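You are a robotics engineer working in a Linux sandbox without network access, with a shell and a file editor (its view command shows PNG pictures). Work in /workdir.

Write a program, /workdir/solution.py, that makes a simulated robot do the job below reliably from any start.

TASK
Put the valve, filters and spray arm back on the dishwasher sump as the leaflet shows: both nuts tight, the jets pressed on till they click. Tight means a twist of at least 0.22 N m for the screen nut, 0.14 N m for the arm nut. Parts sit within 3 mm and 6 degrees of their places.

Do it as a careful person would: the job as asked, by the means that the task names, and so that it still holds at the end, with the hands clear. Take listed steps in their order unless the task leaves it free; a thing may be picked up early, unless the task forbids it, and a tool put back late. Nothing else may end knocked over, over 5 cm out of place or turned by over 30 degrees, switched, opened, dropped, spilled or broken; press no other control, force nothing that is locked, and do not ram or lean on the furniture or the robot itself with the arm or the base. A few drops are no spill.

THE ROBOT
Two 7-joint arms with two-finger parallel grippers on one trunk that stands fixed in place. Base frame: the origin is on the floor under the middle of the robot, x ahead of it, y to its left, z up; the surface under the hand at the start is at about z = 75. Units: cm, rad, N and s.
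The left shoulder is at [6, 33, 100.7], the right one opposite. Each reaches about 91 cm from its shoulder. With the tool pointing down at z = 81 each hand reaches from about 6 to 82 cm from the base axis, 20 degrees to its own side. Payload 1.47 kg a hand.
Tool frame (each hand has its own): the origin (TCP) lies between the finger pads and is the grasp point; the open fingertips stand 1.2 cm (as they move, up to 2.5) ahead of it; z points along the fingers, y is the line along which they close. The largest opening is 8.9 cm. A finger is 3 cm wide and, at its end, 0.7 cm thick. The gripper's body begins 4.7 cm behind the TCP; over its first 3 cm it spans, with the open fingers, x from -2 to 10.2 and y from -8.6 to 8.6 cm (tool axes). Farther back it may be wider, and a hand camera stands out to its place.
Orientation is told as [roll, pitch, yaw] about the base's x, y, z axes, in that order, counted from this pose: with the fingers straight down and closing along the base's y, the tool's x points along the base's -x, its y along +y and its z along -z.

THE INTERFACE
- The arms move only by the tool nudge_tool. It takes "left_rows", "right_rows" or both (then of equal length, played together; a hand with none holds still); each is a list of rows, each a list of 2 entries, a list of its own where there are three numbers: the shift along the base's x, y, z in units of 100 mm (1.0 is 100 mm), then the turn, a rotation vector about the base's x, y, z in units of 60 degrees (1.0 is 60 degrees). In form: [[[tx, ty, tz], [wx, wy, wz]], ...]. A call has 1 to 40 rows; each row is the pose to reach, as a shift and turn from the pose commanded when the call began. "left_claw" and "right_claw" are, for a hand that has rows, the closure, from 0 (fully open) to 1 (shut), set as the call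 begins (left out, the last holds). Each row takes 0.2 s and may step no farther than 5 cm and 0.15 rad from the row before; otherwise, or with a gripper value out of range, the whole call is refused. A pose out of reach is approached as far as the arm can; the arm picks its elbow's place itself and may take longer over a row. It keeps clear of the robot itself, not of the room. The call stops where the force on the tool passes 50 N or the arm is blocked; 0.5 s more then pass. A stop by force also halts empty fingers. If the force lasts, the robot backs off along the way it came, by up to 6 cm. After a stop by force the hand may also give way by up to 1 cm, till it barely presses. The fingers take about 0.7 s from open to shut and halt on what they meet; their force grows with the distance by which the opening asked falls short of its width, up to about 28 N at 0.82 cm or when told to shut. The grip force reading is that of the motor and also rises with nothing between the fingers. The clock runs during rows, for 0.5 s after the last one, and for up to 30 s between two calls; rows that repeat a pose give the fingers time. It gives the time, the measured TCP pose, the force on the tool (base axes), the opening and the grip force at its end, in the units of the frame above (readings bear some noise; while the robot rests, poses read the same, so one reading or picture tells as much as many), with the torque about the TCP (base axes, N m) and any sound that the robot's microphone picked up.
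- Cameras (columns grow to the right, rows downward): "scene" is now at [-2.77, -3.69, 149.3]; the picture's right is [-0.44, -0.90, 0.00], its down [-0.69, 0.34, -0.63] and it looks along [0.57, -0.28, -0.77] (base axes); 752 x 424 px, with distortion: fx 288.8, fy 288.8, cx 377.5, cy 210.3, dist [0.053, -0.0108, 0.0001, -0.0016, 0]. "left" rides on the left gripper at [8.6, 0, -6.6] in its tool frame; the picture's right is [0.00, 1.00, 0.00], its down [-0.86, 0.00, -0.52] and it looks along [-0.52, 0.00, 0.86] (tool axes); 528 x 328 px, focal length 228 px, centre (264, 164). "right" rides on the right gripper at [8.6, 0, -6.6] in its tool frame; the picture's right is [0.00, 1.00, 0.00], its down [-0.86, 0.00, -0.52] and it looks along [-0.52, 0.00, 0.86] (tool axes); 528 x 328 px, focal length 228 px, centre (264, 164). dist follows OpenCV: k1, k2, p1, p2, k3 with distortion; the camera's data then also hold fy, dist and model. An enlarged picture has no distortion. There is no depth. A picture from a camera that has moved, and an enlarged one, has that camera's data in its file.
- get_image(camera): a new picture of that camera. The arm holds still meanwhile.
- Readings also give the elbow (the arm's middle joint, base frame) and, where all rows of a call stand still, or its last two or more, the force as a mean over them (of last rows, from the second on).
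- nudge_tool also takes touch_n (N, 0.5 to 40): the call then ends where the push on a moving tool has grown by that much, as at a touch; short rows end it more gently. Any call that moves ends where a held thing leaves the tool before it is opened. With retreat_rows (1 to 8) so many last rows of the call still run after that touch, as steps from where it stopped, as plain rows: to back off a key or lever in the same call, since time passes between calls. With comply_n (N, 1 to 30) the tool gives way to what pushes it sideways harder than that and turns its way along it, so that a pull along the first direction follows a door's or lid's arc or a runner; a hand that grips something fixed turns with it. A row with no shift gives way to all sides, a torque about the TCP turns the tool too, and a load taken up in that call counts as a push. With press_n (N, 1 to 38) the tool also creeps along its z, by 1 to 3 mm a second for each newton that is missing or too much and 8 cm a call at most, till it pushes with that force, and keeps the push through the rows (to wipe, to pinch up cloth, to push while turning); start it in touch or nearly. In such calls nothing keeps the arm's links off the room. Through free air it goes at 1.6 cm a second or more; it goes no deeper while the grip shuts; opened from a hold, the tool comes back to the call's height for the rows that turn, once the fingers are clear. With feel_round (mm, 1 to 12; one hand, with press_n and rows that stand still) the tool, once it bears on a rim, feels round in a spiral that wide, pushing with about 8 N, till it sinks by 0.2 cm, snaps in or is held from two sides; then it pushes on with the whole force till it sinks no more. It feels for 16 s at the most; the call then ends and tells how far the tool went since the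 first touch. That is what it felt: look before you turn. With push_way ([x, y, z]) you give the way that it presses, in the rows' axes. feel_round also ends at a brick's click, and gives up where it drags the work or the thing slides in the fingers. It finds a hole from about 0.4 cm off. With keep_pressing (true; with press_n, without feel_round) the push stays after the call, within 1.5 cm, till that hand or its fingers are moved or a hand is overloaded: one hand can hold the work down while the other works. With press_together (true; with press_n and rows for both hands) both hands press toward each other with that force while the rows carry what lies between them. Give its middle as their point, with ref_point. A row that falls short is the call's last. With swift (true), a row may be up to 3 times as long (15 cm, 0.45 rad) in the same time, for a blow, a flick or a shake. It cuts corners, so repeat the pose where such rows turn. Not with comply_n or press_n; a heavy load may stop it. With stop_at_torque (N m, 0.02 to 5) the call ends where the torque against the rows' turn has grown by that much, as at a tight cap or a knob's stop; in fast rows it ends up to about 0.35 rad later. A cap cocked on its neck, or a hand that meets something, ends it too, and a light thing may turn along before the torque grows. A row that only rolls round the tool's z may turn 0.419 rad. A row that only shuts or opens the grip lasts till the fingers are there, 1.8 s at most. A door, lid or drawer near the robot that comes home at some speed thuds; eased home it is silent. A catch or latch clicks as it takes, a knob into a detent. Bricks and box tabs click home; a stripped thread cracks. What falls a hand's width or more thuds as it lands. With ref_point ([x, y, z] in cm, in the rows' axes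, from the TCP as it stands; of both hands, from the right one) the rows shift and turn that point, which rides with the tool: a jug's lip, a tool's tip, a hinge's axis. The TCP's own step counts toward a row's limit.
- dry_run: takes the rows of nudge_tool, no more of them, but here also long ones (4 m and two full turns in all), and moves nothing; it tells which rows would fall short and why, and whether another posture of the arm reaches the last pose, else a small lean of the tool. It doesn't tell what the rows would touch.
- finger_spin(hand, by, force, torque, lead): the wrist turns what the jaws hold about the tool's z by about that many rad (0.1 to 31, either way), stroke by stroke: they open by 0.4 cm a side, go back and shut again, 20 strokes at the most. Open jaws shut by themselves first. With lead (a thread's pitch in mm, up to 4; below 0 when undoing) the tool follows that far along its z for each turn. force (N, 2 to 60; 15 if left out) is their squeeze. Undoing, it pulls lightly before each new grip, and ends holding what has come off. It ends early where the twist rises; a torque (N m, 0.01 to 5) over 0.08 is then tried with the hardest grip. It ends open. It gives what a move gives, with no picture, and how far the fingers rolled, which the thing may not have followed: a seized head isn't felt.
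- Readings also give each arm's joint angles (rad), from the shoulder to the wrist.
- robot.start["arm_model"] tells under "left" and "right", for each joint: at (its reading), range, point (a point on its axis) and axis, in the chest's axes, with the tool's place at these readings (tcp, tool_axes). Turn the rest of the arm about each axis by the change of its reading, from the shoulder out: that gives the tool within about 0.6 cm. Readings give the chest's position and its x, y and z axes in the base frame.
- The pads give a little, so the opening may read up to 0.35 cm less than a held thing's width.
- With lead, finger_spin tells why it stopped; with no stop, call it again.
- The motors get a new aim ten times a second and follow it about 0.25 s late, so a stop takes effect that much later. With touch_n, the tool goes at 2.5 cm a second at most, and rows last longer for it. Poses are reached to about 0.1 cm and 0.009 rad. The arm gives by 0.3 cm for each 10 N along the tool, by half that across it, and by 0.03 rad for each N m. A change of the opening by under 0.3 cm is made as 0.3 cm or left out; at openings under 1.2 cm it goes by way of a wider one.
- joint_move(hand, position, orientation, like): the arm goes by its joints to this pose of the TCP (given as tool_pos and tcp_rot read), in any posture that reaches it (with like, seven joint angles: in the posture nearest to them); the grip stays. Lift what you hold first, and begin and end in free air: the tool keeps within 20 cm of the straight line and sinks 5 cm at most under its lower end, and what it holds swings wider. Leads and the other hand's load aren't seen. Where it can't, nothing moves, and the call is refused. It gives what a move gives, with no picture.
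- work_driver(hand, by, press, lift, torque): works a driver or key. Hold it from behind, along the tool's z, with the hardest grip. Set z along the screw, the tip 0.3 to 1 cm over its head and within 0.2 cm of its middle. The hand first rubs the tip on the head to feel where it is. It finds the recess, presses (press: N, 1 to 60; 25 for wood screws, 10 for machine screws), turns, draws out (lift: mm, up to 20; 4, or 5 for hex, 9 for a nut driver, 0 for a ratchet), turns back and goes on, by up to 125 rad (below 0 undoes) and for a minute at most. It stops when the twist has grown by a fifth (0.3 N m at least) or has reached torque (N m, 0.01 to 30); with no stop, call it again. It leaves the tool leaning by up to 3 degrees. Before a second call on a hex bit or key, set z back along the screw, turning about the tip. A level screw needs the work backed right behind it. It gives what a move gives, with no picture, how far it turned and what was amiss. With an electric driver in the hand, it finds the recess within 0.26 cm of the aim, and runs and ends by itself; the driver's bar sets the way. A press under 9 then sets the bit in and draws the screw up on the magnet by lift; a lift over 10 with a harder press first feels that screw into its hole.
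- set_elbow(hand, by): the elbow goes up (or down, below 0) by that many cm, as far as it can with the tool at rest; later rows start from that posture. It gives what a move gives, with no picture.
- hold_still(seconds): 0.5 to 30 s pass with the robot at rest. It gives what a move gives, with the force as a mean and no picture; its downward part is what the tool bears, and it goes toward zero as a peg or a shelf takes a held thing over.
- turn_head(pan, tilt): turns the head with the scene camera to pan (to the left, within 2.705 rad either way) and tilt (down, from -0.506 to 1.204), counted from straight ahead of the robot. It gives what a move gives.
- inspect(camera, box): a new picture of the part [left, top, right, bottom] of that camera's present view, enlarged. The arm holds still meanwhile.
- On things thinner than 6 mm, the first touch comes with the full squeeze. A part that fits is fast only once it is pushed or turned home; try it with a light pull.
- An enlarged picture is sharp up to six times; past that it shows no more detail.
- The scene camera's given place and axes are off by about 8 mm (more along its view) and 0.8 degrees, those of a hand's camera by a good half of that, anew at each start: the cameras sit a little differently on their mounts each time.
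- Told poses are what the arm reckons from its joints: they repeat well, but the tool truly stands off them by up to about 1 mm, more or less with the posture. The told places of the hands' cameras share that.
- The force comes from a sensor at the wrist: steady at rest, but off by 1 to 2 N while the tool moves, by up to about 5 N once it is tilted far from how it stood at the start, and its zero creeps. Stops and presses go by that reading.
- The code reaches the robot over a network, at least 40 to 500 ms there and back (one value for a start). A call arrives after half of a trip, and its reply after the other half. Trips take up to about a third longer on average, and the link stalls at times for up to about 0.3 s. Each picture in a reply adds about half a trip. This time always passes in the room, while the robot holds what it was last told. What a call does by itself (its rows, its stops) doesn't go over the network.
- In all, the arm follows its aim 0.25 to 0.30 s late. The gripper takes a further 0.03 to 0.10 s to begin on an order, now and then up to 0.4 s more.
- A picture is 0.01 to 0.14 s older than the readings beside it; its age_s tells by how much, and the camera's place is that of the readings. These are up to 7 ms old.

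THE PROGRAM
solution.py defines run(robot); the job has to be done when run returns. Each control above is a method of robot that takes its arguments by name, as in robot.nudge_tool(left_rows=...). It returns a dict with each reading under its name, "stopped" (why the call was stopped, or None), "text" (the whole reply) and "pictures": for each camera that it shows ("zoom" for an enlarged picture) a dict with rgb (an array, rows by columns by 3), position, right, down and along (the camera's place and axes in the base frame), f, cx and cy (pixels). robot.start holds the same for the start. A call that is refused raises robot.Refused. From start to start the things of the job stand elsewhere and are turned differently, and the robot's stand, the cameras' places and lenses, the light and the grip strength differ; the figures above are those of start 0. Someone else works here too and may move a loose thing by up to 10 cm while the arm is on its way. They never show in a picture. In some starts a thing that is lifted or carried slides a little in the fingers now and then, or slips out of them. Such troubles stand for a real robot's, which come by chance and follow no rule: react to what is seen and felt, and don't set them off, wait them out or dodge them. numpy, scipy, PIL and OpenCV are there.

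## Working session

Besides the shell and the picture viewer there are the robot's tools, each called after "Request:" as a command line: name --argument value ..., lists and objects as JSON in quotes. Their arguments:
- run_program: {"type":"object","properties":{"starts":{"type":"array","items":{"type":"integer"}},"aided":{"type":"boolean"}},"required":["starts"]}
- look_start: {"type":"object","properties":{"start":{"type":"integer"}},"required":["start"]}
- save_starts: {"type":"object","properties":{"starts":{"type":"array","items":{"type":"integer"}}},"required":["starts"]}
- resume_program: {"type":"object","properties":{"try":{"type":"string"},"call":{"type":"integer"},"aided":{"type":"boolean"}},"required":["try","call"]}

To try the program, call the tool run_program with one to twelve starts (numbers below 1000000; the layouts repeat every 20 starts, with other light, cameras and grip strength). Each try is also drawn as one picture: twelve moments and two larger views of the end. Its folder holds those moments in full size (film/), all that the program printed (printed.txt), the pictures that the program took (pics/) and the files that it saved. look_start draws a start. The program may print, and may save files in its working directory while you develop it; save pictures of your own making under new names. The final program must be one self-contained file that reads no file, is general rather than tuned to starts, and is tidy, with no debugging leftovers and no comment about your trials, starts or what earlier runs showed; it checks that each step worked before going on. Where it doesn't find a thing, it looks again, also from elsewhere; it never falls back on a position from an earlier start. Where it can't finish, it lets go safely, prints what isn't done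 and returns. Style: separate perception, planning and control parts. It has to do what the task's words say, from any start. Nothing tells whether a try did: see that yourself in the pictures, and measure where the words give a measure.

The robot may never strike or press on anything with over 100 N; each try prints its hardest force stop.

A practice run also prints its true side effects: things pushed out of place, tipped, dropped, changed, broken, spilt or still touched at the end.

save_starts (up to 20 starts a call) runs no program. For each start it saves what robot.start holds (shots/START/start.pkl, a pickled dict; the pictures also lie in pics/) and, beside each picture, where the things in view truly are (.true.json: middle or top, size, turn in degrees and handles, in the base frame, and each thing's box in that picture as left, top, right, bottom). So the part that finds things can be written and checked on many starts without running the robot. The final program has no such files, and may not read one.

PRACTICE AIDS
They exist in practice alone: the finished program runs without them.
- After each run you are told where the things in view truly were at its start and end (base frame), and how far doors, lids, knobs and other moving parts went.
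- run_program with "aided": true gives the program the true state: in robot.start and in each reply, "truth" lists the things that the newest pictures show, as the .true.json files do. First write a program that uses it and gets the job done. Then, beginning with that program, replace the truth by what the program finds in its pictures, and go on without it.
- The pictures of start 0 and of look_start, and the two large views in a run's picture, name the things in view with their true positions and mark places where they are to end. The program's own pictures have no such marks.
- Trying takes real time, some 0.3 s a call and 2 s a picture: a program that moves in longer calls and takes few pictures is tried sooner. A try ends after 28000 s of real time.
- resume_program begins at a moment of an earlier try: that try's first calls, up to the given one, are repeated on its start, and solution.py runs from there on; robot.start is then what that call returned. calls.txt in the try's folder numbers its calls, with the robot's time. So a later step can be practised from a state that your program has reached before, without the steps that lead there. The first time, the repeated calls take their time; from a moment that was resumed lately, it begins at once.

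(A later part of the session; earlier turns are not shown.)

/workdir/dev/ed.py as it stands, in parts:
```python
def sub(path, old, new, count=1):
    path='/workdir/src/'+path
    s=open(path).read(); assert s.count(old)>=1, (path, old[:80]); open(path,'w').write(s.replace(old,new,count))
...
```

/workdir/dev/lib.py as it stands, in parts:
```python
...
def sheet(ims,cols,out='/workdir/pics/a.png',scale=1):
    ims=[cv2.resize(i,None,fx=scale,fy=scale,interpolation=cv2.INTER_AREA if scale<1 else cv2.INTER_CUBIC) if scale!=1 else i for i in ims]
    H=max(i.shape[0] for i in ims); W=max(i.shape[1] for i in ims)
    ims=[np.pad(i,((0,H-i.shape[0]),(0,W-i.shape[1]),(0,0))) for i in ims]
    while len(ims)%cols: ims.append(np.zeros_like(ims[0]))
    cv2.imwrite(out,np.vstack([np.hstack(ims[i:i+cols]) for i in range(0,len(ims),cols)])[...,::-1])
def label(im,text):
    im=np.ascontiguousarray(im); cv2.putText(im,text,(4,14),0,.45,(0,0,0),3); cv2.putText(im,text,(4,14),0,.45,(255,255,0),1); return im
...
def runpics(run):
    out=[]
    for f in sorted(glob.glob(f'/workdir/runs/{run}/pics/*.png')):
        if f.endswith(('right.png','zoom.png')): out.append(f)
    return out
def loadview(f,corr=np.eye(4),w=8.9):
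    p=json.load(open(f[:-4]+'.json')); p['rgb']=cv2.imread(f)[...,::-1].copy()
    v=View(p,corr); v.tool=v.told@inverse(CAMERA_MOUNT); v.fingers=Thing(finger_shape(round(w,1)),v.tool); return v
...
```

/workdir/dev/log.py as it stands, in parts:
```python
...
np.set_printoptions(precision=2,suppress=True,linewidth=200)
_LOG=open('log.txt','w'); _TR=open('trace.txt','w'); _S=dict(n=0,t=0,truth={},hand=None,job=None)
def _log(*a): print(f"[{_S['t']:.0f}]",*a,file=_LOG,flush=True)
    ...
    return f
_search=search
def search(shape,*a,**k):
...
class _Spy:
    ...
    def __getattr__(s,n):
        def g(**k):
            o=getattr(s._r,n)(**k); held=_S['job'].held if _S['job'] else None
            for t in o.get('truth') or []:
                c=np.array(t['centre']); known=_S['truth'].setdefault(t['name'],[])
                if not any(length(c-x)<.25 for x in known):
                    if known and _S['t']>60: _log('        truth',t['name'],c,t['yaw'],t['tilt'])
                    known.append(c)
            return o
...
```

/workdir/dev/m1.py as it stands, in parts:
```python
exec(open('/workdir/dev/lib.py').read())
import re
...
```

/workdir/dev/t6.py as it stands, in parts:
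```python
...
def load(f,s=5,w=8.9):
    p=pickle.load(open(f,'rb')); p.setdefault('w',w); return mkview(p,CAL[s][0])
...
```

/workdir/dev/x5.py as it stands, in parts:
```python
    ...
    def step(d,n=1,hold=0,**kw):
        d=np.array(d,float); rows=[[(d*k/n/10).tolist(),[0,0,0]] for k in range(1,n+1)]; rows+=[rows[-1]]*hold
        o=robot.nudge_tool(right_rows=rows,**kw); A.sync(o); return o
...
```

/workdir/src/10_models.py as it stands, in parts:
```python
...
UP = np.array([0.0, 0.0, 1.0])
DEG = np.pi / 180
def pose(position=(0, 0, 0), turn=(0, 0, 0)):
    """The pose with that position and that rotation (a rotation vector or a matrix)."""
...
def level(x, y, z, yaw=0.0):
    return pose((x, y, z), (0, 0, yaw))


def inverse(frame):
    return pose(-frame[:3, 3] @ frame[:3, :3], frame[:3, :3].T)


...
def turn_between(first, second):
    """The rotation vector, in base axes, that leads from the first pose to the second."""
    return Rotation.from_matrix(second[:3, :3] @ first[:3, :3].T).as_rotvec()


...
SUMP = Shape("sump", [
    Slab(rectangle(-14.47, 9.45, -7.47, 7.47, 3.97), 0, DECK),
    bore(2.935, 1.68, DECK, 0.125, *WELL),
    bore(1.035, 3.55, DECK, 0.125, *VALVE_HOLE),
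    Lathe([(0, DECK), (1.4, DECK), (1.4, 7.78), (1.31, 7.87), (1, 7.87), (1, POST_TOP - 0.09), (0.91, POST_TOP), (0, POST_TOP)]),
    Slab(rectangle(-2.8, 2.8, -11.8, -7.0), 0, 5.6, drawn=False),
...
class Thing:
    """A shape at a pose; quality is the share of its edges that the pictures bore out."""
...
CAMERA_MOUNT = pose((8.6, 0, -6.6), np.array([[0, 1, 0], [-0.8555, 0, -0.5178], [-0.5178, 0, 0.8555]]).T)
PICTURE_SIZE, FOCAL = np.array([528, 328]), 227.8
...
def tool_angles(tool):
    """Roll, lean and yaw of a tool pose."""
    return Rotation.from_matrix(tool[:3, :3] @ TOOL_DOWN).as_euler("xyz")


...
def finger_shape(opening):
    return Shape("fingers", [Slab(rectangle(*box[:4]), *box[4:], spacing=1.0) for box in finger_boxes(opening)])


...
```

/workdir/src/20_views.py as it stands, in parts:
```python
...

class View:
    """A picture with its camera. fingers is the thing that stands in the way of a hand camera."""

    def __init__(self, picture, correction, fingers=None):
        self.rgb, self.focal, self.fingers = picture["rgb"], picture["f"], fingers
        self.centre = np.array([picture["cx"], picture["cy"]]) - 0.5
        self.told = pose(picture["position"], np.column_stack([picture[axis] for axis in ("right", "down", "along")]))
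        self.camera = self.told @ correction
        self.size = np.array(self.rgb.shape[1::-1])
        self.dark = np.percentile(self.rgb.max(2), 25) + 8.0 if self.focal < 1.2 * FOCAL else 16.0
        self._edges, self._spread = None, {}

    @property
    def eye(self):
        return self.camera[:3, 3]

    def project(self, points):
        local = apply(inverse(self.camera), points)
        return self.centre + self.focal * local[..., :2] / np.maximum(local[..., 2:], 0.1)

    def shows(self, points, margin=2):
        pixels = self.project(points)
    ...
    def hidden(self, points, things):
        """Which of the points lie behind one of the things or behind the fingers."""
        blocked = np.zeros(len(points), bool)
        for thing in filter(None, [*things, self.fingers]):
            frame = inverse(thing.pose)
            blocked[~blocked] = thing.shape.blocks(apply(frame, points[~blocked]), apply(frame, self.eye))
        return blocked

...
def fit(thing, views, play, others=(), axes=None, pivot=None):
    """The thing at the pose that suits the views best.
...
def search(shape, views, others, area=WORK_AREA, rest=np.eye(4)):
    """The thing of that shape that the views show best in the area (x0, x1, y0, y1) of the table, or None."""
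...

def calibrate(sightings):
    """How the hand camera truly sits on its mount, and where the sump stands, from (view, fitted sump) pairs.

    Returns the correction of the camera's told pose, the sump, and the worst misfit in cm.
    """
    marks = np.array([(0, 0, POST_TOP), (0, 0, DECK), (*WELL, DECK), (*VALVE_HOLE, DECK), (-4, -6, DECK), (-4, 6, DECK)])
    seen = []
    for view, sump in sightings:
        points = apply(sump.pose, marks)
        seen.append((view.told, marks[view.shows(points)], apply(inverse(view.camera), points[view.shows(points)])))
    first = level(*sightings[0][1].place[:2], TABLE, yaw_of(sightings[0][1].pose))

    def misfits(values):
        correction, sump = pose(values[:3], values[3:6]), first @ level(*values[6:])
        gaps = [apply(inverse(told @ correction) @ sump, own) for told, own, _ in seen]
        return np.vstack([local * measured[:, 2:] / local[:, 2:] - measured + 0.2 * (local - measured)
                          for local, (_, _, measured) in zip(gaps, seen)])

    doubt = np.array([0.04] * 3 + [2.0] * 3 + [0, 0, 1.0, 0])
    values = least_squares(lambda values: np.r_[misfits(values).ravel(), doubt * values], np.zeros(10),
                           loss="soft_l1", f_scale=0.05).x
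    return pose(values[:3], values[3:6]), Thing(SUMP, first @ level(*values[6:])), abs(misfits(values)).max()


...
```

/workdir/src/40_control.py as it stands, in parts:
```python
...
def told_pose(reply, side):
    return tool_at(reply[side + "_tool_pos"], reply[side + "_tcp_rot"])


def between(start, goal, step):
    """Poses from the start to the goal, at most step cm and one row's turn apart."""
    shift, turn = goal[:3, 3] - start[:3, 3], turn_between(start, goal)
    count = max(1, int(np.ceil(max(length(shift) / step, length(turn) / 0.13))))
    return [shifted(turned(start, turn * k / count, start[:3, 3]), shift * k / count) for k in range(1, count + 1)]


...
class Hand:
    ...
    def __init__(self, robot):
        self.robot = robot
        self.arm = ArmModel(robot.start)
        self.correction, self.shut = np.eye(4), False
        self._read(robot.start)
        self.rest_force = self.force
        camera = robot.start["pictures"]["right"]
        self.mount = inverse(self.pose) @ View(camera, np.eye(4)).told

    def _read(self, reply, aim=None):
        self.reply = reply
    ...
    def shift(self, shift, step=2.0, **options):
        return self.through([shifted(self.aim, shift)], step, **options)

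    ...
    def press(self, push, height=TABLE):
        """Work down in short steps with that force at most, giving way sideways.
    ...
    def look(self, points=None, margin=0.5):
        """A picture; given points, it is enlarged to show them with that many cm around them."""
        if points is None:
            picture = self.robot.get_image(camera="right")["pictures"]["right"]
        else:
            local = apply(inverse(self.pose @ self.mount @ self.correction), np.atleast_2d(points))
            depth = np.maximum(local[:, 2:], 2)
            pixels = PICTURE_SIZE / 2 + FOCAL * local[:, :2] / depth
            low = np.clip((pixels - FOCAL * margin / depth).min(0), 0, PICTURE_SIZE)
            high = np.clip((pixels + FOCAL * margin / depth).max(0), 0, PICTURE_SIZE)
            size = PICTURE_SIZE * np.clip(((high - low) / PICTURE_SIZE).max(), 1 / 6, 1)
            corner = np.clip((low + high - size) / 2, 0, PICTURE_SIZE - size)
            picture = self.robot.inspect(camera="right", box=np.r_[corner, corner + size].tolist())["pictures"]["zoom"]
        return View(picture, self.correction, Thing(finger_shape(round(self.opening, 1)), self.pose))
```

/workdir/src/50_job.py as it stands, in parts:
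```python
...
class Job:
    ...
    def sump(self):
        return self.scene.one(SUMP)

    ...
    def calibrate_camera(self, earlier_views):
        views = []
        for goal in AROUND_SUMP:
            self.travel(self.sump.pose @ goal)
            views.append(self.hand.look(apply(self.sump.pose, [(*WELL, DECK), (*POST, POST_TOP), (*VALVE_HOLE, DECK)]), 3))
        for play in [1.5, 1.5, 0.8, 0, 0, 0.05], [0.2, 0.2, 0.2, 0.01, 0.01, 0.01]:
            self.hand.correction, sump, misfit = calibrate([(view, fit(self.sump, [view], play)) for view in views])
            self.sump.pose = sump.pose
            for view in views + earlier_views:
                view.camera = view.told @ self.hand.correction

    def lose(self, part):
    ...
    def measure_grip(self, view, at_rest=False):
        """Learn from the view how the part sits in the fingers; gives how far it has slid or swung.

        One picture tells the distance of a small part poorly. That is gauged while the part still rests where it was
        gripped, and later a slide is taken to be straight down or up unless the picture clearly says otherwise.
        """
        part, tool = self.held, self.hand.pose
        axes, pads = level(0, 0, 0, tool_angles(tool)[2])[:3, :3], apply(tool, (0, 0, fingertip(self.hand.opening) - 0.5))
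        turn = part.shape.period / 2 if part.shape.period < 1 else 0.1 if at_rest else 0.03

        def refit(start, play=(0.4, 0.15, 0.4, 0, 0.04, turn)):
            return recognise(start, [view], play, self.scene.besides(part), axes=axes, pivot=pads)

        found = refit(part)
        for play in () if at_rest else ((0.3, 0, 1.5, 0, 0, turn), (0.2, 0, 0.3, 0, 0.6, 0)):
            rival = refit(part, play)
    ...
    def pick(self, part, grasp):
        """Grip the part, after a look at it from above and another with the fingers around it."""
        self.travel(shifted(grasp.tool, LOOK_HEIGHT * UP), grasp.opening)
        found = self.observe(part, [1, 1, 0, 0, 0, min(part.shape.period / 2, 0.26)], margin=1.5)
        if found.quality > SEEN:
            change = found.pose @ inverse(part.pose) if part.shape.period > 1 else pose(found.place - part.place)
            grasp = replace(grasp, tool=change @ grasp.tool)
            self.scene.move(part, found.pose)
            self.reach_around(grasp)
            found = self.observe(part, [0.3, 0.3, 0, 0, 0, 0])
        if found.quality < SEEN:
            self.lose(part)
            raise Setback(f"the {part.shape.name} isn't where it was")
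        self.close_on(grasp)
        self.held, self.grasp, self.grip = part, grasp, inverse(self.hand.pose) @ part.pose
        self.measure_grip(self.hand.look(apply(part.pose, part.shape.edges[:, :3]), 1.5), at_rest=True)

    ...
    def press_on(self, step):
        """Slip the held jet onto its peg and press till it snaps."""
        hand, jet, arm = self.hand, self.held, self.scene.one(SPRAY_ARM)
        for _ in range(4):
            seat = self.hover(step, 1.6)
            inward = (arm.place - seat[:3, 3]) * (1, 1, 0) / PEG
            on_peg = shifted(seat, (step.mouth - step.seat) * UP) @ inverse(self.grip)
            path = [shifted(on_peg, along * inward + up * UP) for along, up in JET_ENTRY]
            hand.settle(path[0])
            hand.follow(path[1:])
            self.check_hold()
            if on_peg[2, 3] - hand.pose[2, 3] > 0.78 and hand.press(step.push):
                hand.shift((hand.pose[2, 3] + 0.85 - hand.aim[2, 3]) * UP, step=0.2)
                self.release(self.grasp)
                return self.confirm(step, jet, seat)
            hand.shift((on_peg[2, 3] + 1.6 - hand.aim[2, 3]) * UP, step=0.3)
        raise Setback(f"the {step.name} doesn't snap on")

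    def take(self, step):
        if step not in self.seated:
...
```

```bash
cd /workdir && cat > dev/st3.py <<'E'
import sys,glob,re,numpy as np
rows=[]
for d in sorted(sum([glob.glob(f'runs/{r}_start*') for r in sys.argv[1:]],[])):
    L=open(d+'/log.txt').read().split('\n'); T=[l.split() for l in open(d+'/trace.txt')]
    def num(l,key): return np.array(re.search(key+r' \[([^\]]*)\]',l).group(1).split(),float)
    yaw=lambda l: float(re.search(r'yaw (\S+)',l).group(1))
    for i,l in enumerate(L):
        if 'press_on' in l and 'jet' in l:
            t=float(l[1:l.index(']')])
            b=[k for k in range(i) if 'measure_turn spray arm' in L[k]][-1]
            a=[k for k in range(i,len(L)) if 'measure_turn spray arm' in L[k]][0]
            g=[m for m in L[i:a] if 'grip jet' in m][0]; s=[m for m in L[i:a] if 'sight spray' in m]
            c=[m for m in L[i:a] if 'confirm' in m]
            dy=((yaw(L[a])-yaw(L[a-1])-yaw(L[b])+yaw(L[b-1])+90)%180-90)*-.2234
            ds=((yaw(s[0])-yaw(L[b])+90)%180-90)*-.2234+num(s[0],' at')[1]-num(L[b],' at')[1]
            e=[m for m in T if m[1]=='press_on' and float(m[0])>t][0]
            print(d[5:].ljust(12),len(s),f'peg moved y {dy:+.2f} sight-before {ds:+.2f}','grip d',num(g,' d'),'confirm',num(c[0],' d') if c else None,'F',e[12:15])
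E
python3 dev/st3.py 028 029
```

```text
028_start1   2 peg moved y -0.45 sight-before -0.00 grip d [ 0.03 -0.02  0.05] confirm [-0.09 -0.04  0.08] F ['0.3', '0.7', '6.5']
028_start1   1 peg moved y +0.07 sight-before +0.08 grip d [ 0.02  0.02 -0.05] confirm [-0.14  0.07  0.03] F ['-0.7', '0.5', '2.9']
028_start10  1 peg moved y -0.07 sight-before +0.04 grip d [ 0.09 -0.08  0.01] confirm [-0.07 -0.03  0.06] F ['0.3', '0.1', '4.2']
028_start10  1 peg moved y -0.04 sight-before -0.01 grip d [ 0.05 -0.06 -0.01] confirm [-0.12 -0.03  0.05] F ['0.0', '-0.4', '3.4']
028_start11  1 peg moved y -0.00 sight-before -0.01 grip d [-0.03 -0.07 -0.06] confirm [-0.03  0.03  0.06] F ['1.1', '0.2', '1.7']
028_start11  1 peg moved y -0.18 sight-before +0.05 grip d [0.02 0.02 0.02] confirm [-0.12 -0.07  0.13] F ['-0.3', '-0.1', '1.9']
028_start12  1 peg moved y -0.07 sight-before -0.10 grip d [0.16 0.05 0.09] confirm [-0.13  0.03  0.07] F ['-0.9', '0.2', '3.2']
028_start12  1 peg moved y -0.02 sight-before -0.09 grip d [ 0.    0.08 -0.04] confirm [-0.13  0.01  0.06] F ['-0.1', '0.2', '1.8']
028_start2   1 peg moved y -0.07 sight-before -0.10 grip d [-0.01 -0.03 -0.03] confirm [-0.04  0.02  0.04] F ['-0.3', '-0.6', '2.7']
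028_start2   1 peg moved y +0.11 sight-before -0.08 grip d [ 0.01 -0.03 -0.02] confirm [-0.12  0.13 -0.01] F ['-1.1', '-0.3', '3.2']
028_start3   2 peg moved y -0.00 sight-before +0.04 grip d [ 0.07 -0.    0.08] confirm [-0.05  0.08  0.05] F ['1.3', '0.5', '4.5']
028_start3   1 peg moved y +0.02 sight-before +0.02 grip d [0.07 0.02 0.05] confirm [-0.11  0.02  0.06] F ['-0.9', '0.1', '3.2']
028_start4   1 peg moved y -0.02 sight-before +0.05 grip d [-0.08 -0.03 -0.06] confirm [-0.03 -0.02  0.03] F ['-1.1', '-1.6', '4.3']
028_start4   1 peg moved y +0.09 sight-before +0.18 grip d [-0.02  0.04 -0.03] confirm [-0.13  0.02  0.01] F ['-0.6', '-1.8', '4.1']
028_start8   1 peg moved y -0.09 sight-before +0.05 grip d [-0.07 -0.09  0.01] confirm [-0.08 -0.07  0.03] F ['0.6', '0.7', '2.8']
028_start8   1 peg moved y -0.04 sight-before +0.03 grip d [-0.08 -0.09 -0.03] confirm [-0.12 -0.02  0.01] F ['-0.1', '0.7', '2.6']
028_start9   1 peg moved y +0.09 sight-before -0.01 grip d [-0.05  0.09 -0.  ] confirm [-0.06  0.16  0.04] F ['2.1', '-0.3', '2.5']
028_start9   1 peg moved y +0.07 sight-before -0.01 grip d [-0.01  0.1  -0.02] confirm [-0.11  0.09  0.06] F ['2.0', '-0.3', '1.7']
029_start13  1 peg moved y -0.11 sight-before -0.00 grip d [-0.15  0.04 -0.01] confirm [-0.04 -0.09  0.05] F ['-0.7', '-0.4', '1.9']
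029_start13  1 peg moved y -0.07 sight-before +0.01 grip d [-0.03 -0.06 -0.02] confirm [-0.11 -0.04  0.01] F ['-1.5', '-0.4', '2.6']
029_start14  1 peg moved y -0.11 sight-before -0.13 grip d [-0.09 -0.01  0.03] confirm [-0.07 -0.01  0.08] F ['0.5', '0.1', '3.3']
029_start14  1 peg moved y -0.00 sight-before -0.14 grip d [-0.09 -0.04  0.01] confirm [-0.11  0.07 -0.  ] F ['-0.9', '0.1', '3.6']
029_start15  1 peg moved y +0.11 sight-before +0.05 grip d [-0.02  0.13  0.06] confirm [-0.11  0.12  0.02] F ['-0.5', '0.3', '2.4']
029_start15  5 peg moved y -0.29 sight-before +0.05 grip d [0.   0.1  0.01] confirm None F ['1.5', '0.3', '2.9']
029_start15  1 peg moved y +0.11 sight-before +0.02 grip d [-0.04  0.11  0.01] confirm [-0.11  0.15  0.02] F ['0.6', '0.6', '2.1']
029_start16  1 peg moved y -0.00 sight-before +0.02 grip d [ 0.03  0.08 -0.02] confirm [-0.05  0.02  0.01] F ['-0.2', '-0.2', '3.0']
029_start16  5 peg moved y +0.16 sight-before +0.05 grip d [0.03 0.11 0.01] confirm None F ['2.3', '0.1', '3.2']
029_start16  1 peg moved y +0.11 sight-before +0.05 grip d [ 0.05  0.06 -0.04] confirm [-0.11  0.07  0.02] F ['-0.1', '-0.4', '3.0']
029_start17  1 peg moved y +0.20 sight-before -0.05 grip d [-0.    0.24  0.07] confirm [-0.09  0.18 -0.02] F ['2.6', '0.0', '1.3']
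029_start17  1 peg moved y +0.20 sight-before -0.02 grip d [-0.01  0.21  0.06] confirm [-0.04  0.18  0.03] F ['0.2', '-0.5', '0.7']
029_start18  1 peg moved y -0.00 sight-before -0.10 grip d [-0.06  0.05  0.06] confirm [-0.13  0.08  0.1 ] F ['-0.9', '-0.4', '3.7']
029_start18  1 peg moved y +0.04 sight-before -0.08 grip d [-0.05  0.01  0.04] confirm [-0.14  0.1   0.06] F ['-1.1', '-0.6', '4.6']
029_start19  1 peg moved y +0.07 sight-before -0.09 grip d [0.03 0.05 0.04] confirm [-0.07  0.07 -0.01] F ['0.8', '-0.3', '2.3']
029_start19  1 peg moved y +0.02 sight-before -0.07 grip d [0.04 0.03 0.02] confirm [-0.11  0.02  0.01] F ['0.1', '0.0', '2.1']
029_start7   1 peg moved y +0.18 sight-before -0.07 grip d [-0.    0.13  0.03] confirm [-0.14  0.16 -0.03] F ['-0.3', '-0.3', '2.5']
029_start7   1 peg moved y +0.18 sight-before -0.16 grip d [-0.01  0.16  0.05] confirm [-0.02  0.18  0.  ] F ['3.1', '-0.5', '2.6']
```

```bash
cd /workdir && cat dev/lib.py | head -70; grep -E "grip (jet|valve|ring|arm nut|screen nut)|pick jet q|close_on.*w (2.0|1.9)" runs/029_start17/log.txt | cut -c1-150; ls runs/029_start17 runs/029_start17/pics | tail -30; tail -40 runs/029_start17/calls.txt | cut -c1-200
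```

```text
import sys,glob,pickle,time,os,json
_src=''.join(open(f).read() for f in sorted(glob.glob('/workdir/src/*.py')))
open('/tmp/_sol.py','w').write(_src)
exec(compile(_src,'/tmp/_sol.py','exec'))
np.set_printoptions(precision=3,suppress=True,linewidth=170)
R_DOWN=np.diag([-1.0,1.0,-1.0])
def tool_of(p): return pose(p['tcp'],Rotation.from_euler('xyz',p['rpy']).as_matrix()@R_DOWN)
def mkview(p,corr=np.eye(4)):
    return View(p,corr,Thing(finger_shape(round(p.get('w',8.9),1)),tool_of(p)))
def data(s): return pickle.load(open(f'/workdir/runs/013_start{s}/data.pkl','rb'))
def overlay(v,things,others=(),gamma=.7):
    im=(255*(v.rgb/255)**gamma).astype(np.uint8).copy()
    for t in things:
        e=v.visible_edges(t,[o for o in list(others)+list(things) if o is not t])
        if not len(e): continue
        s=v.edge_support(e,t.pose[None],1.5)[0]
        for u,q in zip(v.project(apply(t.pose,e[:,:3])),s):
            cv2.circle(im,tuple(np.round(u*16).astype(int)),13,(0,255,255) if q>.4 else (255,0,255),-1,cv2.LINE_AA,4)
    return im
def sheet(ims,cols,out='/workdir/pics/a.png',scale=1):
    ims=[cv2.resize(i,None,fx=scale,fy=scale,interpolation=cv2.INTER_AREA if scale<1 else cv2.INTER_CUBIC) if scale!=1 else i for i in ims]
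    H=max(i.shape[0] for i in ims); W=max(i.shape[1] for i in ims)
    ims=[np.pad(i,((0,H-i.shape[0]),(0,W-i.shape[1]),(0,0))) for i in ims]
    while len(ims)%cols: ims.append(np.zeros_like(ims[0]))
    cv2.imwrite(out,np.vstack([np.hstack(ims[i:i+cols]) for i in range(0,len(ims),cols)])[...,::-1])
def label(im,text):
    im=np.ascontiguousarray(im); cv2.putText(im,text,(4,14),0,.45,(0,0,0),3); cv2.putText(im,text,(4,14),0,.45,(255,255,0),1); return im
SHAPES={'check valve':VALVE,'filter screen':SCREEN,'fine filter':FINE_FILTER,'coarse filter':COARSE_FILTER,'thrust ring':RING,'spray arm':SPRAY_ARM,'screen nut':SCREEN_NUT,'arm nut':ARM_NUT,'spray jet':JET,'dishwasher sump':SUMP}
def true_thing(t):
    c=t['centre']; y=t['yaw']*DEG; n=t['name']; z=t['foot_top_z'][0]
    if n=='dishwasher sump': return Thing(SUMP,level(c[0],c[1],75,y+np.pi)@pose((2.5,2.15,0)))
    if n=='filter screen': return Thing(SCREEN,level(c[0],c[1],z,y+np.pi)@pose((2.5,0,0)))
    return Thing(SHAPES[n],level(c[0],c[1],z,y))
def runpic(run,n,corr=np.eye(4),w=8.9):
    f=glob.glob(f'/workdir/runs/{run}*/pics/{n:03d}_*.png')[0]
    p=json.load(open(f[:-4]+'.json')); p['rgb']=cv2.imread(f)[...,::-1].copy()
    v=View(p,corr); v.tool=v.told@inverse(CAMERA_MOUNT); v.fingers=Thing(finger_shape(round(w,1)),v.tool); return v
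def true_leaflet(t): return Thing(LEAFLET,level(*t['centre'][:2],75,t['yaw']*DEG+np.pi)@pose((0,9.52,0)))
def true_all(T): return [true_leaflet(t) if 'leaflet' in t['name'] else true_thing(t) for t in T]
def err(f,T):
    c=[t for t in T if t.shape is f.shape]; t=min(c,key=lambda t:length(t.place-f.place))
    return length(t.place-f.place),(wrap(yaw_of(f.pose)-yaw_of(t.pose),f.shape.period)/DEG if f.shape.period>1 else 0)
def data2(s): return pickle.load(open(f'/workdir/runs/{"022" if s<10 else "023"}_start{s}/data.pkl','rb'))
def runpics(run):
    out=[]
    for f in sorted(glob.glob(f'/workdir/runs/{run}/pics/*.png')):
        if f.endswith(('right.png','zoom.png')): out.append(f)
    return out
def loadview(f,corr=np.eye(4),w=8.9):
    p=json.load(open(f[:-4]+'.json')); p['rgb']=cv2.imread(f)[...,::-1].copy()
    v=View(p,corr); v.tool=v.told@inverse(CAMERA_MOUNT); v.fingers=Thing(finger_shape(round(w,1)),v.tool); return v
def runcal(run):
    import re
    c=f'/tmp/cal_{run}.pkl'
    if os.path.exists(c): return pickle.load(open(c,'rb'))
    m=re.search(r'search sump [\d.]+ \[(.+?)\]',open(f'/workdir/runs/{run}/log.txt').read()); cur=Thing(SUMP,level(*map(float,m[1].split())))
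    cv=[loadview(f) for f in [f for f in runpics(run) if f.endswith('zoom.png')][:5]]
    for play in ([1.5,1.5,.8,0,0,.05],[.2,.2,.2,.01,.01,.01]):
        corr,cur,worst=calibrate([(v,fit(cur,[v],play)) for v in cv])
        for v in cv: v.camera=v.told@corr
    pickle.dump((corr,cur.pose),open(c,'wb')); return corr,cur.pose
[131]      close_on -> None [ 34.08 -12.16  78.64] [ -0.   0. 180.] F [ 0.3 -0.1 -0.1] w 1.91
[131]   fit003 grip valve q 0.70 d [-0.01  0.01 -0.01] at [ 34.05 -12.1   74.99] yaw -180.0 tilt 0.5
[137]   fit004 grip valve q 0.71 d [-0.05  0.02 -0.32] at [ 74.85 -21.65  85.31] yaw -180.0 tilt 0.5
[268]   fit035 grip screen nut q 0.67 d [ 0.04  0.11 -0.01] at [ 44.08 -49.7   74.99] yaw -3.5 tilt 1.3
[279]   fit036 grip screen nut q 0.72 d [-0.09  0.15  0.03] at [ 69.28 -24.73  92.3 ] yaw 164.5 tilt 0.2
[279]   fit037 grip screen nut q 0.72 d [0.19 0.17 0.2 ] at [ 69.27 -24.73  92.3 ] yaw 164.4 tilt 0.2
[516]   fit055 grip ring q 0.76 d [0.02 0.04 0.03] at [ 46.36 -35.29  75.03] yaw 180.0 tilt 0.2
[520]   fit056 grip ring q 0.68 d [0.02 0.   0.05] at [ 69.44 -24.89  92.33] yaw 180.0 tilt 0.2
[625]   fit070 grip ring q 0.76 d [0.04 0.13 0.06] at [ 44.76 -14.88  75.06] yaw -180.0 tilt 0.3
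[630]   fit071 grip ring q 0.70 d [-0.01  0.02  0.1 ] at [ 69.34 -24.88  92.29] yaw 180.0 tilt 0.1
[657]   fit076 grip arm nut q 0.75 d [ 0.03  0.04 -0.  ] at [ 36.64 -40.62  75.  ] yaw 13.7 tilt 0.5
[663]   fit077 grip arm nut q 0.55 d [-0.03 -0.01  0.03] at [ 69.34 -24.87  92.27] yaw 14.6 tilt 0.4
[816]   fit083 pick jet q 0.84 d [ 0.04 -0.19  0.  ] at [ 40.1  -10.06  75.  ] yaw 180.0 tilt 0.0
[823]   fit084 pick jet q 0.84 d [-0.03  0.03  0.  ] at [ 40.07 -10.02  75.  ] yaw 180.0 tilt 0.0
[825]      close_on -> None [ 40.11 -10.15  77.83] [   0.    0. -180.] F [ 0.3 -0.1 -0.2] w 1.95
[825]   fit085 grip jet q 0.73 d [ 0.06 -0.    0.09] at [ 40.16 -10.06  75.09] yaw 180.0 tilt 0.3
[832]   fit086 grip jet q 0.67 d [-0.    0.24  0.07] at [ 56.8  -24.72  87.95] yaw -90.4 tilt 0.2
[914]   fit097 pick jet q 0.84 d [ 0.1  -0.16  0.  ] at [30.84 -7.32 75.  ] yaw 180.0 tilt 0.0
[921]   fit098 pick jet q 0.85 d [-0.01 -0.    0.  ] at [30.82 -7.33 75.  ] yaw 180.0 tilt 0.0
[923]      close_on -> None [30.86 -7.35 77.83] [  -0.   -0. -180.] F [-0.1  0.1  0.4] w 1.99
[923]   fit099 grip jet q 0.77 d [0.08 0.07 0.08] at [30.91 -7.26 75.08] yaw 180.0 tilt 0.2
[930]   fit100 grip jet q 0.69 d [-0.01  0.21  0.06] at [ 56.72 -24.67  87.96] yaw -90.1 tilt 0.2
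328_zoom.json
328_zoom.png
332_zoom.json
332_zoom.png
334_zoom.json
334_zoom.png
336_zoom.json
336_zoom.png
350_zoom.json
350_zoom.png
352_zoom.json
352_zoom.png
362_zoom.json
362_zoom.png
370_zoom.json
370_zoom.png
374_zoom.json
374_zoom.png
376_zoom.json
376_zoom.png
380_zoom.json
380_zoom.png
382_zoom.json
382_zoom.png
384_zoom.json
384_zoom.png
398_zoom.json
398_zoom.png
400_zoom.json
400_zoom.png
321 882.7 s nudge_tool
322 883.0 s inspect
323 888.0 s nudge_tool
324 889.5 s nudge_tool
325 890.7 s nudge_tool
326 892.7 s nudge_tool
327 894.7 s nudge_tool
328 900.9 s nudge_tool
329 901.2 s inspect
330 903.6 s nudge_tool
331 905.2 s nudge_tool
332 907.2 s nudge_tool
333 907.4 s inspect
334 913.9 s nudge_tool
335 914.1 s inspect
336 915.8 s nudge_tool
337 917.0 s nudge_tool
338 920.6 s nudge_tool
339 920.9 s inspect
340 923.2 s nudge_tool
341 923.4 s inspect
342 930.1 s nudge_tool
343 930.4 s inspect
344 932.5 s nudge_tool
345 933.7 s nudge_tool
346 936.1 s nudge_tool
347 937.5 s nudge_tool
348 938.9 s nudge_tool
349 940.3 s nudge_tool
350 941.7 s nudge_tool
351 943.1 s nudge_tool
352 944.5 s nudge_tool
353 946.9 s nudge_tool
354 948.7 s nudge_tool
355 950.9 s nudge_tool
356 951.2 s inspect
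357 955.9 s nudge_tool
358 956.2 s inspect
359 958.0 s nudge_tool
360 959.5 s nudge_tool
```

```bash
cd /workdir && cat > dev/j1.py <<'E'
exec(open('/workdir/dev/lib.py').read())
import re
run=sys.argv[1]
P=[f for f in runpics(run) if f.endswith('zoom.png')]
L=open(f'runs/{run}/log.txt').read().split('\n')
calls=[l.split() for l in open(f'runs/{run}/calls.txt')]
ins=[float(c[1]) for c in calls if len(c)>3 and c[3]=='inspect']
assert len(ins)==len(P),(len(ins),len(P))
ts=[float(l[1:l.index(']')]) for l in L if 'grip jet' in l]
ims=[]
for t in sorted(set(ts))[:4]:
    k=int(np.argmin(abs(np.array(ins)-t-.3))); v=loadview(P[k]); 
    f=1100; c=np.array([264,164+250.])
    A=np.array([[v.focal/f,0,v.centre[0]-c[0]*v.focal/f],[0,v.focal/f,v.centre[1]-(60)*v.focal/f]])
    im=cv2.warpAffine(v.rgb,A,(528,420),flags=cv2.INTER_CUBIC|cv2.WARP_INVERSE_MAP)
    im=(255*(im/255)**.7).astype(np.uint8)
    for y in range(0,420,40): im[y,::4]=255
    ims.append(label(im,f'{t} f {v.focal:.0f}'))
sheet(ims,2)
E
python3 dev/j1.py 029_start17
```

```text
(no output)
```

View /workdir/pics/a.png

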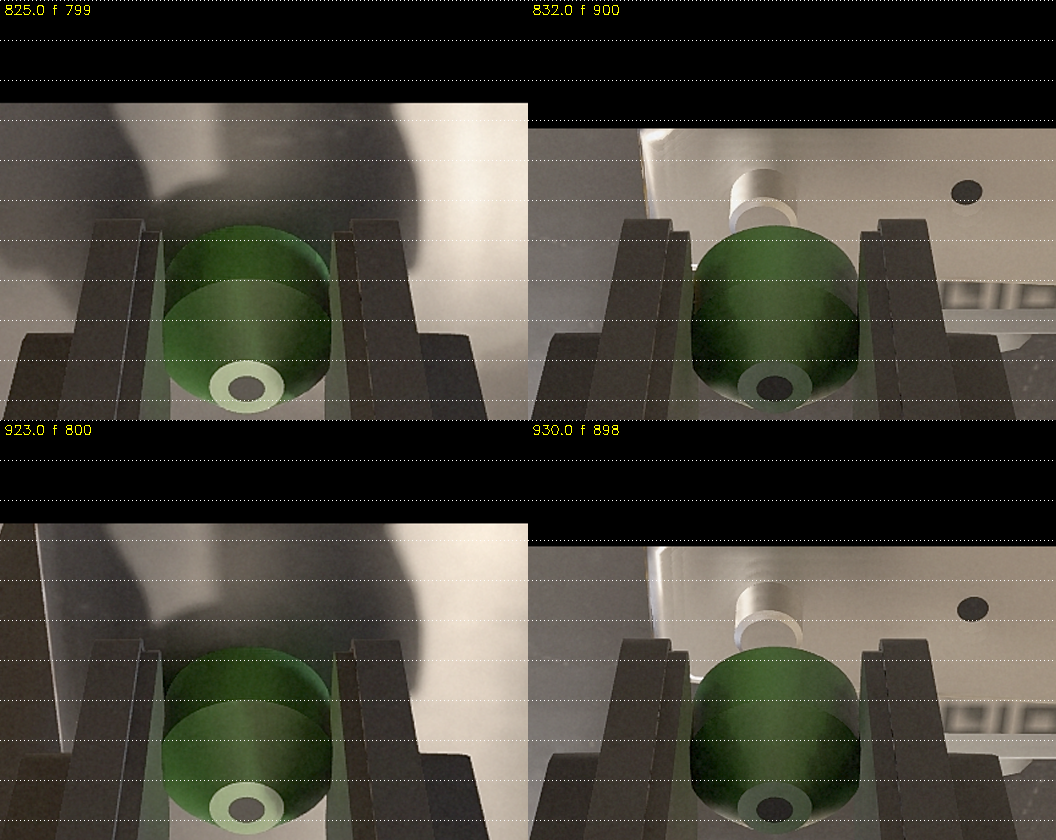

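```bash
cd /workdir && cat > dev/j2.py <<'E'
exec(open('/workdir/dev/lib.py').read())
run=sys.argv[1]
P=[f for f in runpics(run) if f.endswith('zoom.png')]
calls=[l.split() for l in open(f'runs/{run}/calls.txt')]
ins=[float(c[1]) for c in calls if len(c)>3 and c[3]=='inspect']
T=np.array([[float(x) for i,x in enumerate(l.split()) if i!=1] for l in open(f'runs/{run}/trace.txt')])
for t,f in zip(ins,P):
    p=json.load(open(f[:-4]+'.json')); R=np.column_stack([p[a] for a in ('right','down','along')]); pos=np.array(p['position'])
    r=T[T[:,0]<t][-1]; tcp=r[2:5]+r[5:8]
    Rt=R@CAMERA_MOUNT[:3,:3].T
    print(t,f'{t-r[0]:.1f}',tcp.round(1),(tool_angles(pose((0,0,0),Rotation.from_matrix(Rt).as_matrix()))/DEG).round(),(Rt.T@(pos-tcp)).round(3))
E
python3 dev/j2.py 029_start17; cat runs/029_start17/pics/400_zoom.json
```

```text
62.7 0.3 [ 66.9 -24.6  97.1] [  0.  25. 180.] [ 8.547 -0.088 -6.576]
69.8 0.2 [ 66.9 -24.6  96. ] [ -0.  -0. -70.] [ 8.712 -0.036 -6.564]
74.8 0.2 [ 66.9 -24.5 104. ] [ -0.   0. 180.] [ 8.603 -0.099 -6.67 ]
79.8 0.3 [ 66.9 -24.6  96. ] [ 0. -0. 70.] [ 8.592  0.087 -6.591]
87.0 0.3 [ 66.9 -24.5  93. ] [ -0.  -0. 180.] [ 8.585 -0.077 -6.587]
122.0 0.3 [ 34.  -12.1  85.2] [ -0.   0. 180.] [ 8.603 -0.053 -6.616]
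128.6 0.3 [ 34.1 -12.2  78.6] [ -0.  -0. 180.] [ 8.579 -0.057 -6.633]
131.2 0.3 [ 34.1 -12.2  78.6] [ -0.   0. 180.] [ 8.582 -0.056 -6.627]
137.2 0.2 [ 74.9 -21.7  89.3] [  0.  -0. 180.] [ 8.602 -0.067 -6.62 ]
147.4 0.3 [ 75.  -21.8  90.5] [ -0.  -0. 180.] [ 8.586 -0.063 -6.639]
153.7 0.3 [ 89.4 -31.2  85.1] [  0.  32. 167.] [ 8.502  0.016 -6.571]
160.6 0.2 [ 89.3 -31.2  78.4] [ -0.  32. 167.] [ 8.568 -0.036 -6.639]
163.3 0.2 [ 89.2 -31.3  78.3] [  0.  33. 167.] [ 8.569 -0.054 -6.663]
168.3 0.2 [ 69.  -31.   95.8] [ -0.  33. 180.] [ 8.552 -0.023 -6.638]
193.0 0.2 [ 68.9 -31.1  92. ] [ -0.  32. 180.] [ 8.614 -0.101 -6.65 ]
196.3 0.2 [ 69.4 -24.8  96.1] [ -0.  10. 180.] [ 8.58  -0.047 -6.626]
215.7 0.3 [ 75.5 -24.9  84. ] [ -0.  -0. 180.] [ 8.576 -0.069 -6.599]
217.7 0.3 [ 75.5 -25.   84. ] [ -0.  -0. 179.] [ 8.584 -0.066 -6.616]
224.9 0.2 [ 69.4 -24.9  96.1] [ -0.  10. 180.] [ 8.594 -0.064 -6.58 ]
234.3 0.2 [ 75.6 -24.9  84. ] [  0.  -0. 180.] [ 8.574 -0.089 -6.61 ]
236.3 0.2 [ 75.5 -24.9  84. ] [  0.  -0. 179.] [ 8.593 -0.075 -6.619]
238.4 0.2 [ 75.6 -25.   84. ] [  0.  -0. 179.] [ 8.568 -0.054 -6.612]
240.5 0.3 [ 75.6 -25.   84. ] [  0.   0. 179.] [ 8.57  -0.065 -6.61 ]
242.5 0.3 [ 75.5 -24.9  84. ] [  0.   0. 179.] [ 8.614 -0.062 -6.614]
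250.1 0.3 [ 69.5 -24.9  96.1] [ -0.  10. 180.] [ 8.595 -0.087 -6.59 ]
260.4 0.2 [ 44.  -49.8  84.1] [ 0.  0. 15.] [ 8.711  0.127 -6.605]
265.9 0.2 [ 44.1 -49.8  77.6] [ 0.  0. 15.] [ 8.703  0.085 -6.565]
268.5 0.3 [ 44.1 -49.8  77.7] [ 0.  0. 15.] [ 8.686  0.061 -6.568]
279.2 0.2 [ 69.3 -24.8  94.9] [  -0.    1. -176.] [ 8.606 -0.087 -6.585]
298.5 0.2 [ 69.4 -24.8  91.2] [  -0.    1. -176.] [ 8.579 -0.032 -6.606]
435.0 0.2 [ 69.5 -24.9  91. ] [ -0.  -0. 180.] [ 8.57  -0.067 -6.61 ]
439.1 0.3 [ 59.4 -41.2  87.5] [  0.  -0. 180.] [ 8.647 -0.082 -6.617]
446.1 0.2 [ 59.5 -41.2  81. ] [  0.  -0. 180.] [ 8.611 -0.06  -6.654]
448.9 0.2 [ 59.6 -41.1  81.1] [ -0.   0. 180.] [ 8.609 -0.085 -6.62 ]
452.8 0.3 [ 60.7 -24.8  92. ] [ -0.   0. 180.] [ 8.575 -0.064 -6.603]
468.4 0.3 [ 60.8 -24.8  90.2] [  -0.    0. -180.] [ 8.562 -0.055 -6.638]
473.5 0.2 [ 36.5 -19.4  89. ] [   0.    0. -149.] [ 8.643 -0.08  -6.605]
479.2 0.2 [ 36.5 -19.6  82.4] [   0.    0. -148.] [ 8.618 -0.1   -6.617]
481.9 0.2 [ 36.5 -19.6  82.4] [   0.    0. -148.] [ 8.627 -0.108 -6.613]
487.0 0.3 [ 60.8 -24.8  94.2] [ -0.   0. 179.] [ 8.581 -0.065 -6.641]
502.4 0.3 [ 60.8 -24.8  91.3] [  -0.    0. -180.] [ 8.598 -0.061 -6.633]
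506.5 0.3 [ 46.3 -35.4  84.1] [   0.    0. -180.] [ 8.58  -0.083 -6.577]
513.3 0.3 [ 46.3 -35.4  77.6] [  -0.   -0. -180.] [ 8.594 -0.053 -6.593]
515.9 0.2 [ 46.3 -35.4  77.6] [  -0.   -0. -180.] [ 8.599 -0.052 -6.608]
520.6 0.2 [ 69.4 -25.   94.9] [  -0.    0. -180.] [ 8.597 -0.053 -6.629]
541.6 0.2 [ 69.4 -24.8  92.4] [  -0.    0. -180.] [ 8.584 -0.054 -6.631]
546.1 0.2 [52.8 -9.6 84.4] [ -0.   0. 174.] [ 8.605 -0.056 -6.646]
552.9 0.3 [52.8 -9.6 78. ] [ -0.  -0. 173.] [ 8.605 -0.087 -6.597]
555.5 0.2 [52.8 -9.6 78. ] [ -0.  -0. 173.] [ 8.601 -0.085 -6.601]
564.4 0.2 [65.8 -9.5 84.2] [  0.  -0. 173.] [ 8.585 -0.075 -6.613]
569.9 0.3 [65.8 -9.6 77.7] [  0.  -0. 173.] [ 8.582 -0.084 -6.605]
572.3 0.3 [65.8 -9.6 77.8] [  0.  -0. 173.] [ 8.588 -0.079 -6.609]
576.9 0.2 [ 69.5 -25.   95. ] [  0.   0. 180.] [ 8.589 -0.072 -6.623]
610.8 0.2 [ 69.5 -25.   93.4] [  -0.   -0. -180.] [ 8.589 -0.055 -6.607]
615.9 0.2 [ 44.6 -15.   84.1] [  0.   0. 180.] [ 8.617 -0.049 -6.633]
622.5 0.2 [ 44.8 -15.   77.6] [ -0.  -0. 180.] [ 8.595 -0.059 -6.611]
624.9 0.2 [ 44.8 -15.   77.6] [ -0.  -0. 180.] [ 8.597 -0.062 -6.606]
629.8 0.2 [ 69.4 -25.   94.8] [  0.   0. 180.] [ 8.566 -0.086 -6.687]
642.7 0.2 [ 69.5 -24.9  94.8] [ -0.   0. 180.] [ 8.6   -0.096 -6.648]
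647.9 0.2 [ 36.5 -40.6  84.2] [   0.    0. -180.] [ 8.564 -0.025 -6.62 ]
654.8 0.3 [ 36.6 -40.7  77.7] [  -0.   -0. -180.] [ 8.612 -0.057 -6.617]
657.4 0.2 [ 36.6 -40.7  77.7] [  -0.   -0. -180.] [ 8.603 -0.066 -6.606]
662.8 0.2 [ 69.3 -24.9  94.9] [  -0.    0. -179.] [ 8.592 -0.052 -6.657]
673.7 0.2 [ 69.5 -24.8  96.4] [  -0.   -0. -178.] [ 8.586 -0.053 -6.601]
808.4 0.2 [ 69.4 -24.8  95.8] [ -0.   0. 180.] [ 8.595 -0.073 -6.63 ]
810.6 0.3 [ 69.4 -24.9  96.1] [ -0.  10. 180.] [ 8.586 -0.098 -6.621]
816.4 0.2 [40.1 -9.8 84.3] [ -0.   0. 180.] [ 8.608 -0.029 -6.61 ]
823.1 0.2 [ 40.1 -10.2  77.8] [ -0.   0. 180.] [ 8.565 -0.08  -6.614]
825.6 0.2 [ 40.1 -10.2  77.8] [ -0.   0. 180.] [ 8.576 -0.082 -6.601]
831.9 0.3 [ 56.9 -24.9  90.7] [ -0.  -0. -90.] [ 8.728 -0.091 -6.582]
853.8 0.2 [ 56.4 -25.   95.1] [ -0.   0. -90.] [ 8.69  -0.078 -6.583]
858.8 0.3 [ 69.4 -24.8  96. ] [  0.  10. 180.] [ 8.595 -0.061 -6.631]
883.0 0.3 [ 69.4 -24.8  96.1] [ -0.  10. 180.] [ 8.605 -0.045 -6.629]
901.2 0.3 [ 69.5 -24.8  86.9] [ -0.  -0. 180.] [ 8.571 -0.074 -6.605]
907.4 0.2 [ 69.4 -24.8  95.9] [  0.  10. 180.] [ 8.572 -0.039 -6.627]
914.1 0.2 [30.8 -7.2 84.3] [ -0.   0. 180.] [ 8.62  -0.04  -6.599]
920.9 0.3 [30.9 -7.4 77.8] [  -0.   -0. -180.] [ 8.595 -0.089 -6.601]
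923.4 0.2 [30.9 -7.4 77.8] [  -0.   -0. -180.] [ 8.607 -0.081 -6.597]
930.4 0.3 [ 56.8 -24.8  90.7] [ -0.  -0. -90.] [ 8.74  -0.092 -6.573]
951.2 0.3 [ 56.5 -24.9  95.1] [ -0.  -0. -90.] [ 8.736 -0.03  -6.575]
956.2 0.3 [ 69.5 -24.8  96. ] [  -0.   10. -180.] [ 8.594 -0.099 -6.617]
{"position": [76.73, -24.72, 104.08], "right": [0.003, -1.0, -0.0026], "down": [-0.9344, -0.0037, 0.3562], "along": [-0.3562, 0.0014, -0.9344], "f": 356.0, "cx": 268.4, "cy": 170.7, "age_s": 0.046}
```

```bash
cd /workdir && cp -r src src_029 && cat > /tmp/e.py <<'E'
exec(open('/workdir/dev/ed.py').read())
between('20_views.py','class View:','    @property\n    def eye','''class View:
    """A picture that the hand took at that tool pose and opening, with the camera at mount in the tool frame."""

    def __init__(self, picture, tool, opening, mount):
        self.rgb, self.focal = picture["rgb"], picture["f"]
        self.centre = np.array([picture["cx"], picture["cy"]]) - 0.5
        self.tool, self.camera = tool, tool @ mount
        self.fingers = Thing(finger_shape(round(opening, 1)), tool)
        self.size = np.array(self.rgb.shape[1::-1])
        self.dark = np.percentile(self.rgb.max(2), 25) + 8.0 if self.focal < 1.2 * FOCAL else 16.0
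        self._edges, self._spread = None, {}

''')
sub('20_views.py','for thing in filter(None, [*things, self.fingers]):','for thing in *things, self.fingers:')
between('20_views.py','def calibrate(','    marks = ','''def calibrate(sightings, mount):
    """How the hand camera truly sits, and where the sump stands, from the told mount and (view, fitted sump) pairs."""
''')
sub('20_views.py','seen.append((view.told, marks','seen.append((view.tool @ mount, marks')
sub('20_views.py','    return pose(values[:3], values[3:6]), Thing(SUMP, first @ level(*values[6:])), abs(misfits(values)).max()','    return mount @ pose(values[:3], values[3:6]), first @ level(*values[6:])')
sub('40_control.py','''        self.correction, self.shut = np.eye(4), False
        self._read(robot.start)
        self.rest_force = self.force
        camera = robot.start["pictures"]["right"]
        self.mount = inverse(self.pose) @ View(camera, np.eye(4)).told
''','''        self._read(robot.start)
        self.shut, self.rest_force = False, self.force
        camera = robot.start["pictures"]["right"]
        axes = np.column_stack([camera[axis] for axis in ("right", "down", "along")])
        self.told_mount = self.mount = inverse(self.pose) @ pose(camera["position"], axes)
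''')
sub('40_control.py','''            picture = self.robot.get_image(camera="right")["pictures"]["right"]
''','''            reply = self.robot.get_image(camera="right")
''')
sub('40_control.py','self.pose @ self.mount @ self.correction','self.pose @ self.mount')
sub('40_control.py','''            picture = self.robot.inspect(camera="right", box=np.r_[corner, corner + size].tolist())["pictures"]["zoom"]
        return View(picture, self.correction, Thing(finger_shape(round(self.opening, 1)), self.pose))''','''            reply = self.robot.inspect(camera="right", box=np.r_[corner, corner + size].tolist())
        self.pose = told_pose(reply, "right")
        return View(reply["pictures"]["right" if points is None else "zoom"], self.pose, self.opening, self.mount)''')
sub('50_job.py','''            self.hand.correction, sump, misfit = calibrate([(view, fit(self.sump, [view], play)) for view in views])
            self.sump.pose = sump.pose
            for view in views + earlier_views:
                view.camera = view.told @ self.hand.correction
''','''            sightings = [(view, fit(self.sump, [view], play)) for view in views]
            self.hand.mount, self.sump.pose = calibrate(sightings, self.hand.told_mount)
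            for view in views + earlier_views:
                view.camera = view.tool @ self.hand.mount
''')
sub('50_job.py','part, tool = self.held, self.hand.pose\n        axes, pads','part, tool = self.held, view.tool\n        axes, pads')
sub('50_job.py','''        self.held, self.grasp, self.grip = part, grasp, inverse(self.hand.pose) @ part.pose
''','''        self.held, self.grasp, self.grip = part, grasp, inverse(self.hand.pose) @ part.pose
''')
sub('50_job.py','''            if on_peg[2, 3] - hand.pose[2, 3] > 0.78 and hand.press(step.push):
''','''            entered = on_peg[2, 3] - hand.pose[2, 3] > 0.78
            if entered and hand.press(step.push):
''')
sub('50_job.py','''            hand.shift((on_peg[2, 3] + 1.6 - hand.aim[2, 3]) * UP, step=0.3)
''','''            hand.shift((on_peg[2, 3] + 1.6 - hand.aim[2, 3]) * UP, step=0.3)
            if entered:
                break
''')
E
python3 /tmp/e.py && cat dev/ed.py && python3 - <<'E'
s=open('/workdir/dev/log.py').read()
s=s.replace("""            o=getattr(s._r,n)(**k); held=_S['job'].held if _S['job'] else None
""","""            o=getattr(s._r,n)(**k); held=_S['job'].held if _S['job'] else None
            if n in('inspect','get_image'):
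                p=o['pictures']['zoom' if n=='inspect' else 'right']; T=told_pose(o,'right'); h=_S['job'].hand
                C=pose(p['position'],np.column_stack([p[a] for a in ('right','down','along')])); M=T@h.told_mount
                print(o['time_s'],*np.r_[o['right_tool_pos'],o['right_tcp_rot'],o['right_opening'],C[:3,3]-M[:3,3],turn_between(M,C)/DEG,T[:3,3]-h.pose[:3,3]].round(3),file=_PI,flush=True)
""").replace("_TR=open('trace.txt','w');","_TR=open('trace.txt','w'); _PI=open('pics.txt','w');")
s=s.replace("_search=search","""_cal=calibrate
def calibrate(*a):
    m,p=_cal(*a); pickle.dump((m,p),open('cal.pkl','wb')); d=inverse(a[1])@m; _log('  calibrated',d[:3,3],turn_between(np.eye(4),d)/DEG,p[:3,3]); return m,p
_search=search""")
open('/workdir/dev/log.py','w').write(s)
E
dev/mk.sh
```

```text
def sub(path, old, new, count=1):
    path='/workdir/src/'+path
    s=open(path).read(); assert s.count(old)>=1, (path, old[:80]); open(path,'w').write(s.replace(old,new,count))
def between(path, start, end, new):
    path='/workdir/src/'+path
    s=open(path).read(); a=s.index(start); b=s.index(end,a+1) if end else len(s); open(path,'w').write(s[:a]+new+s[b:])
ok
```

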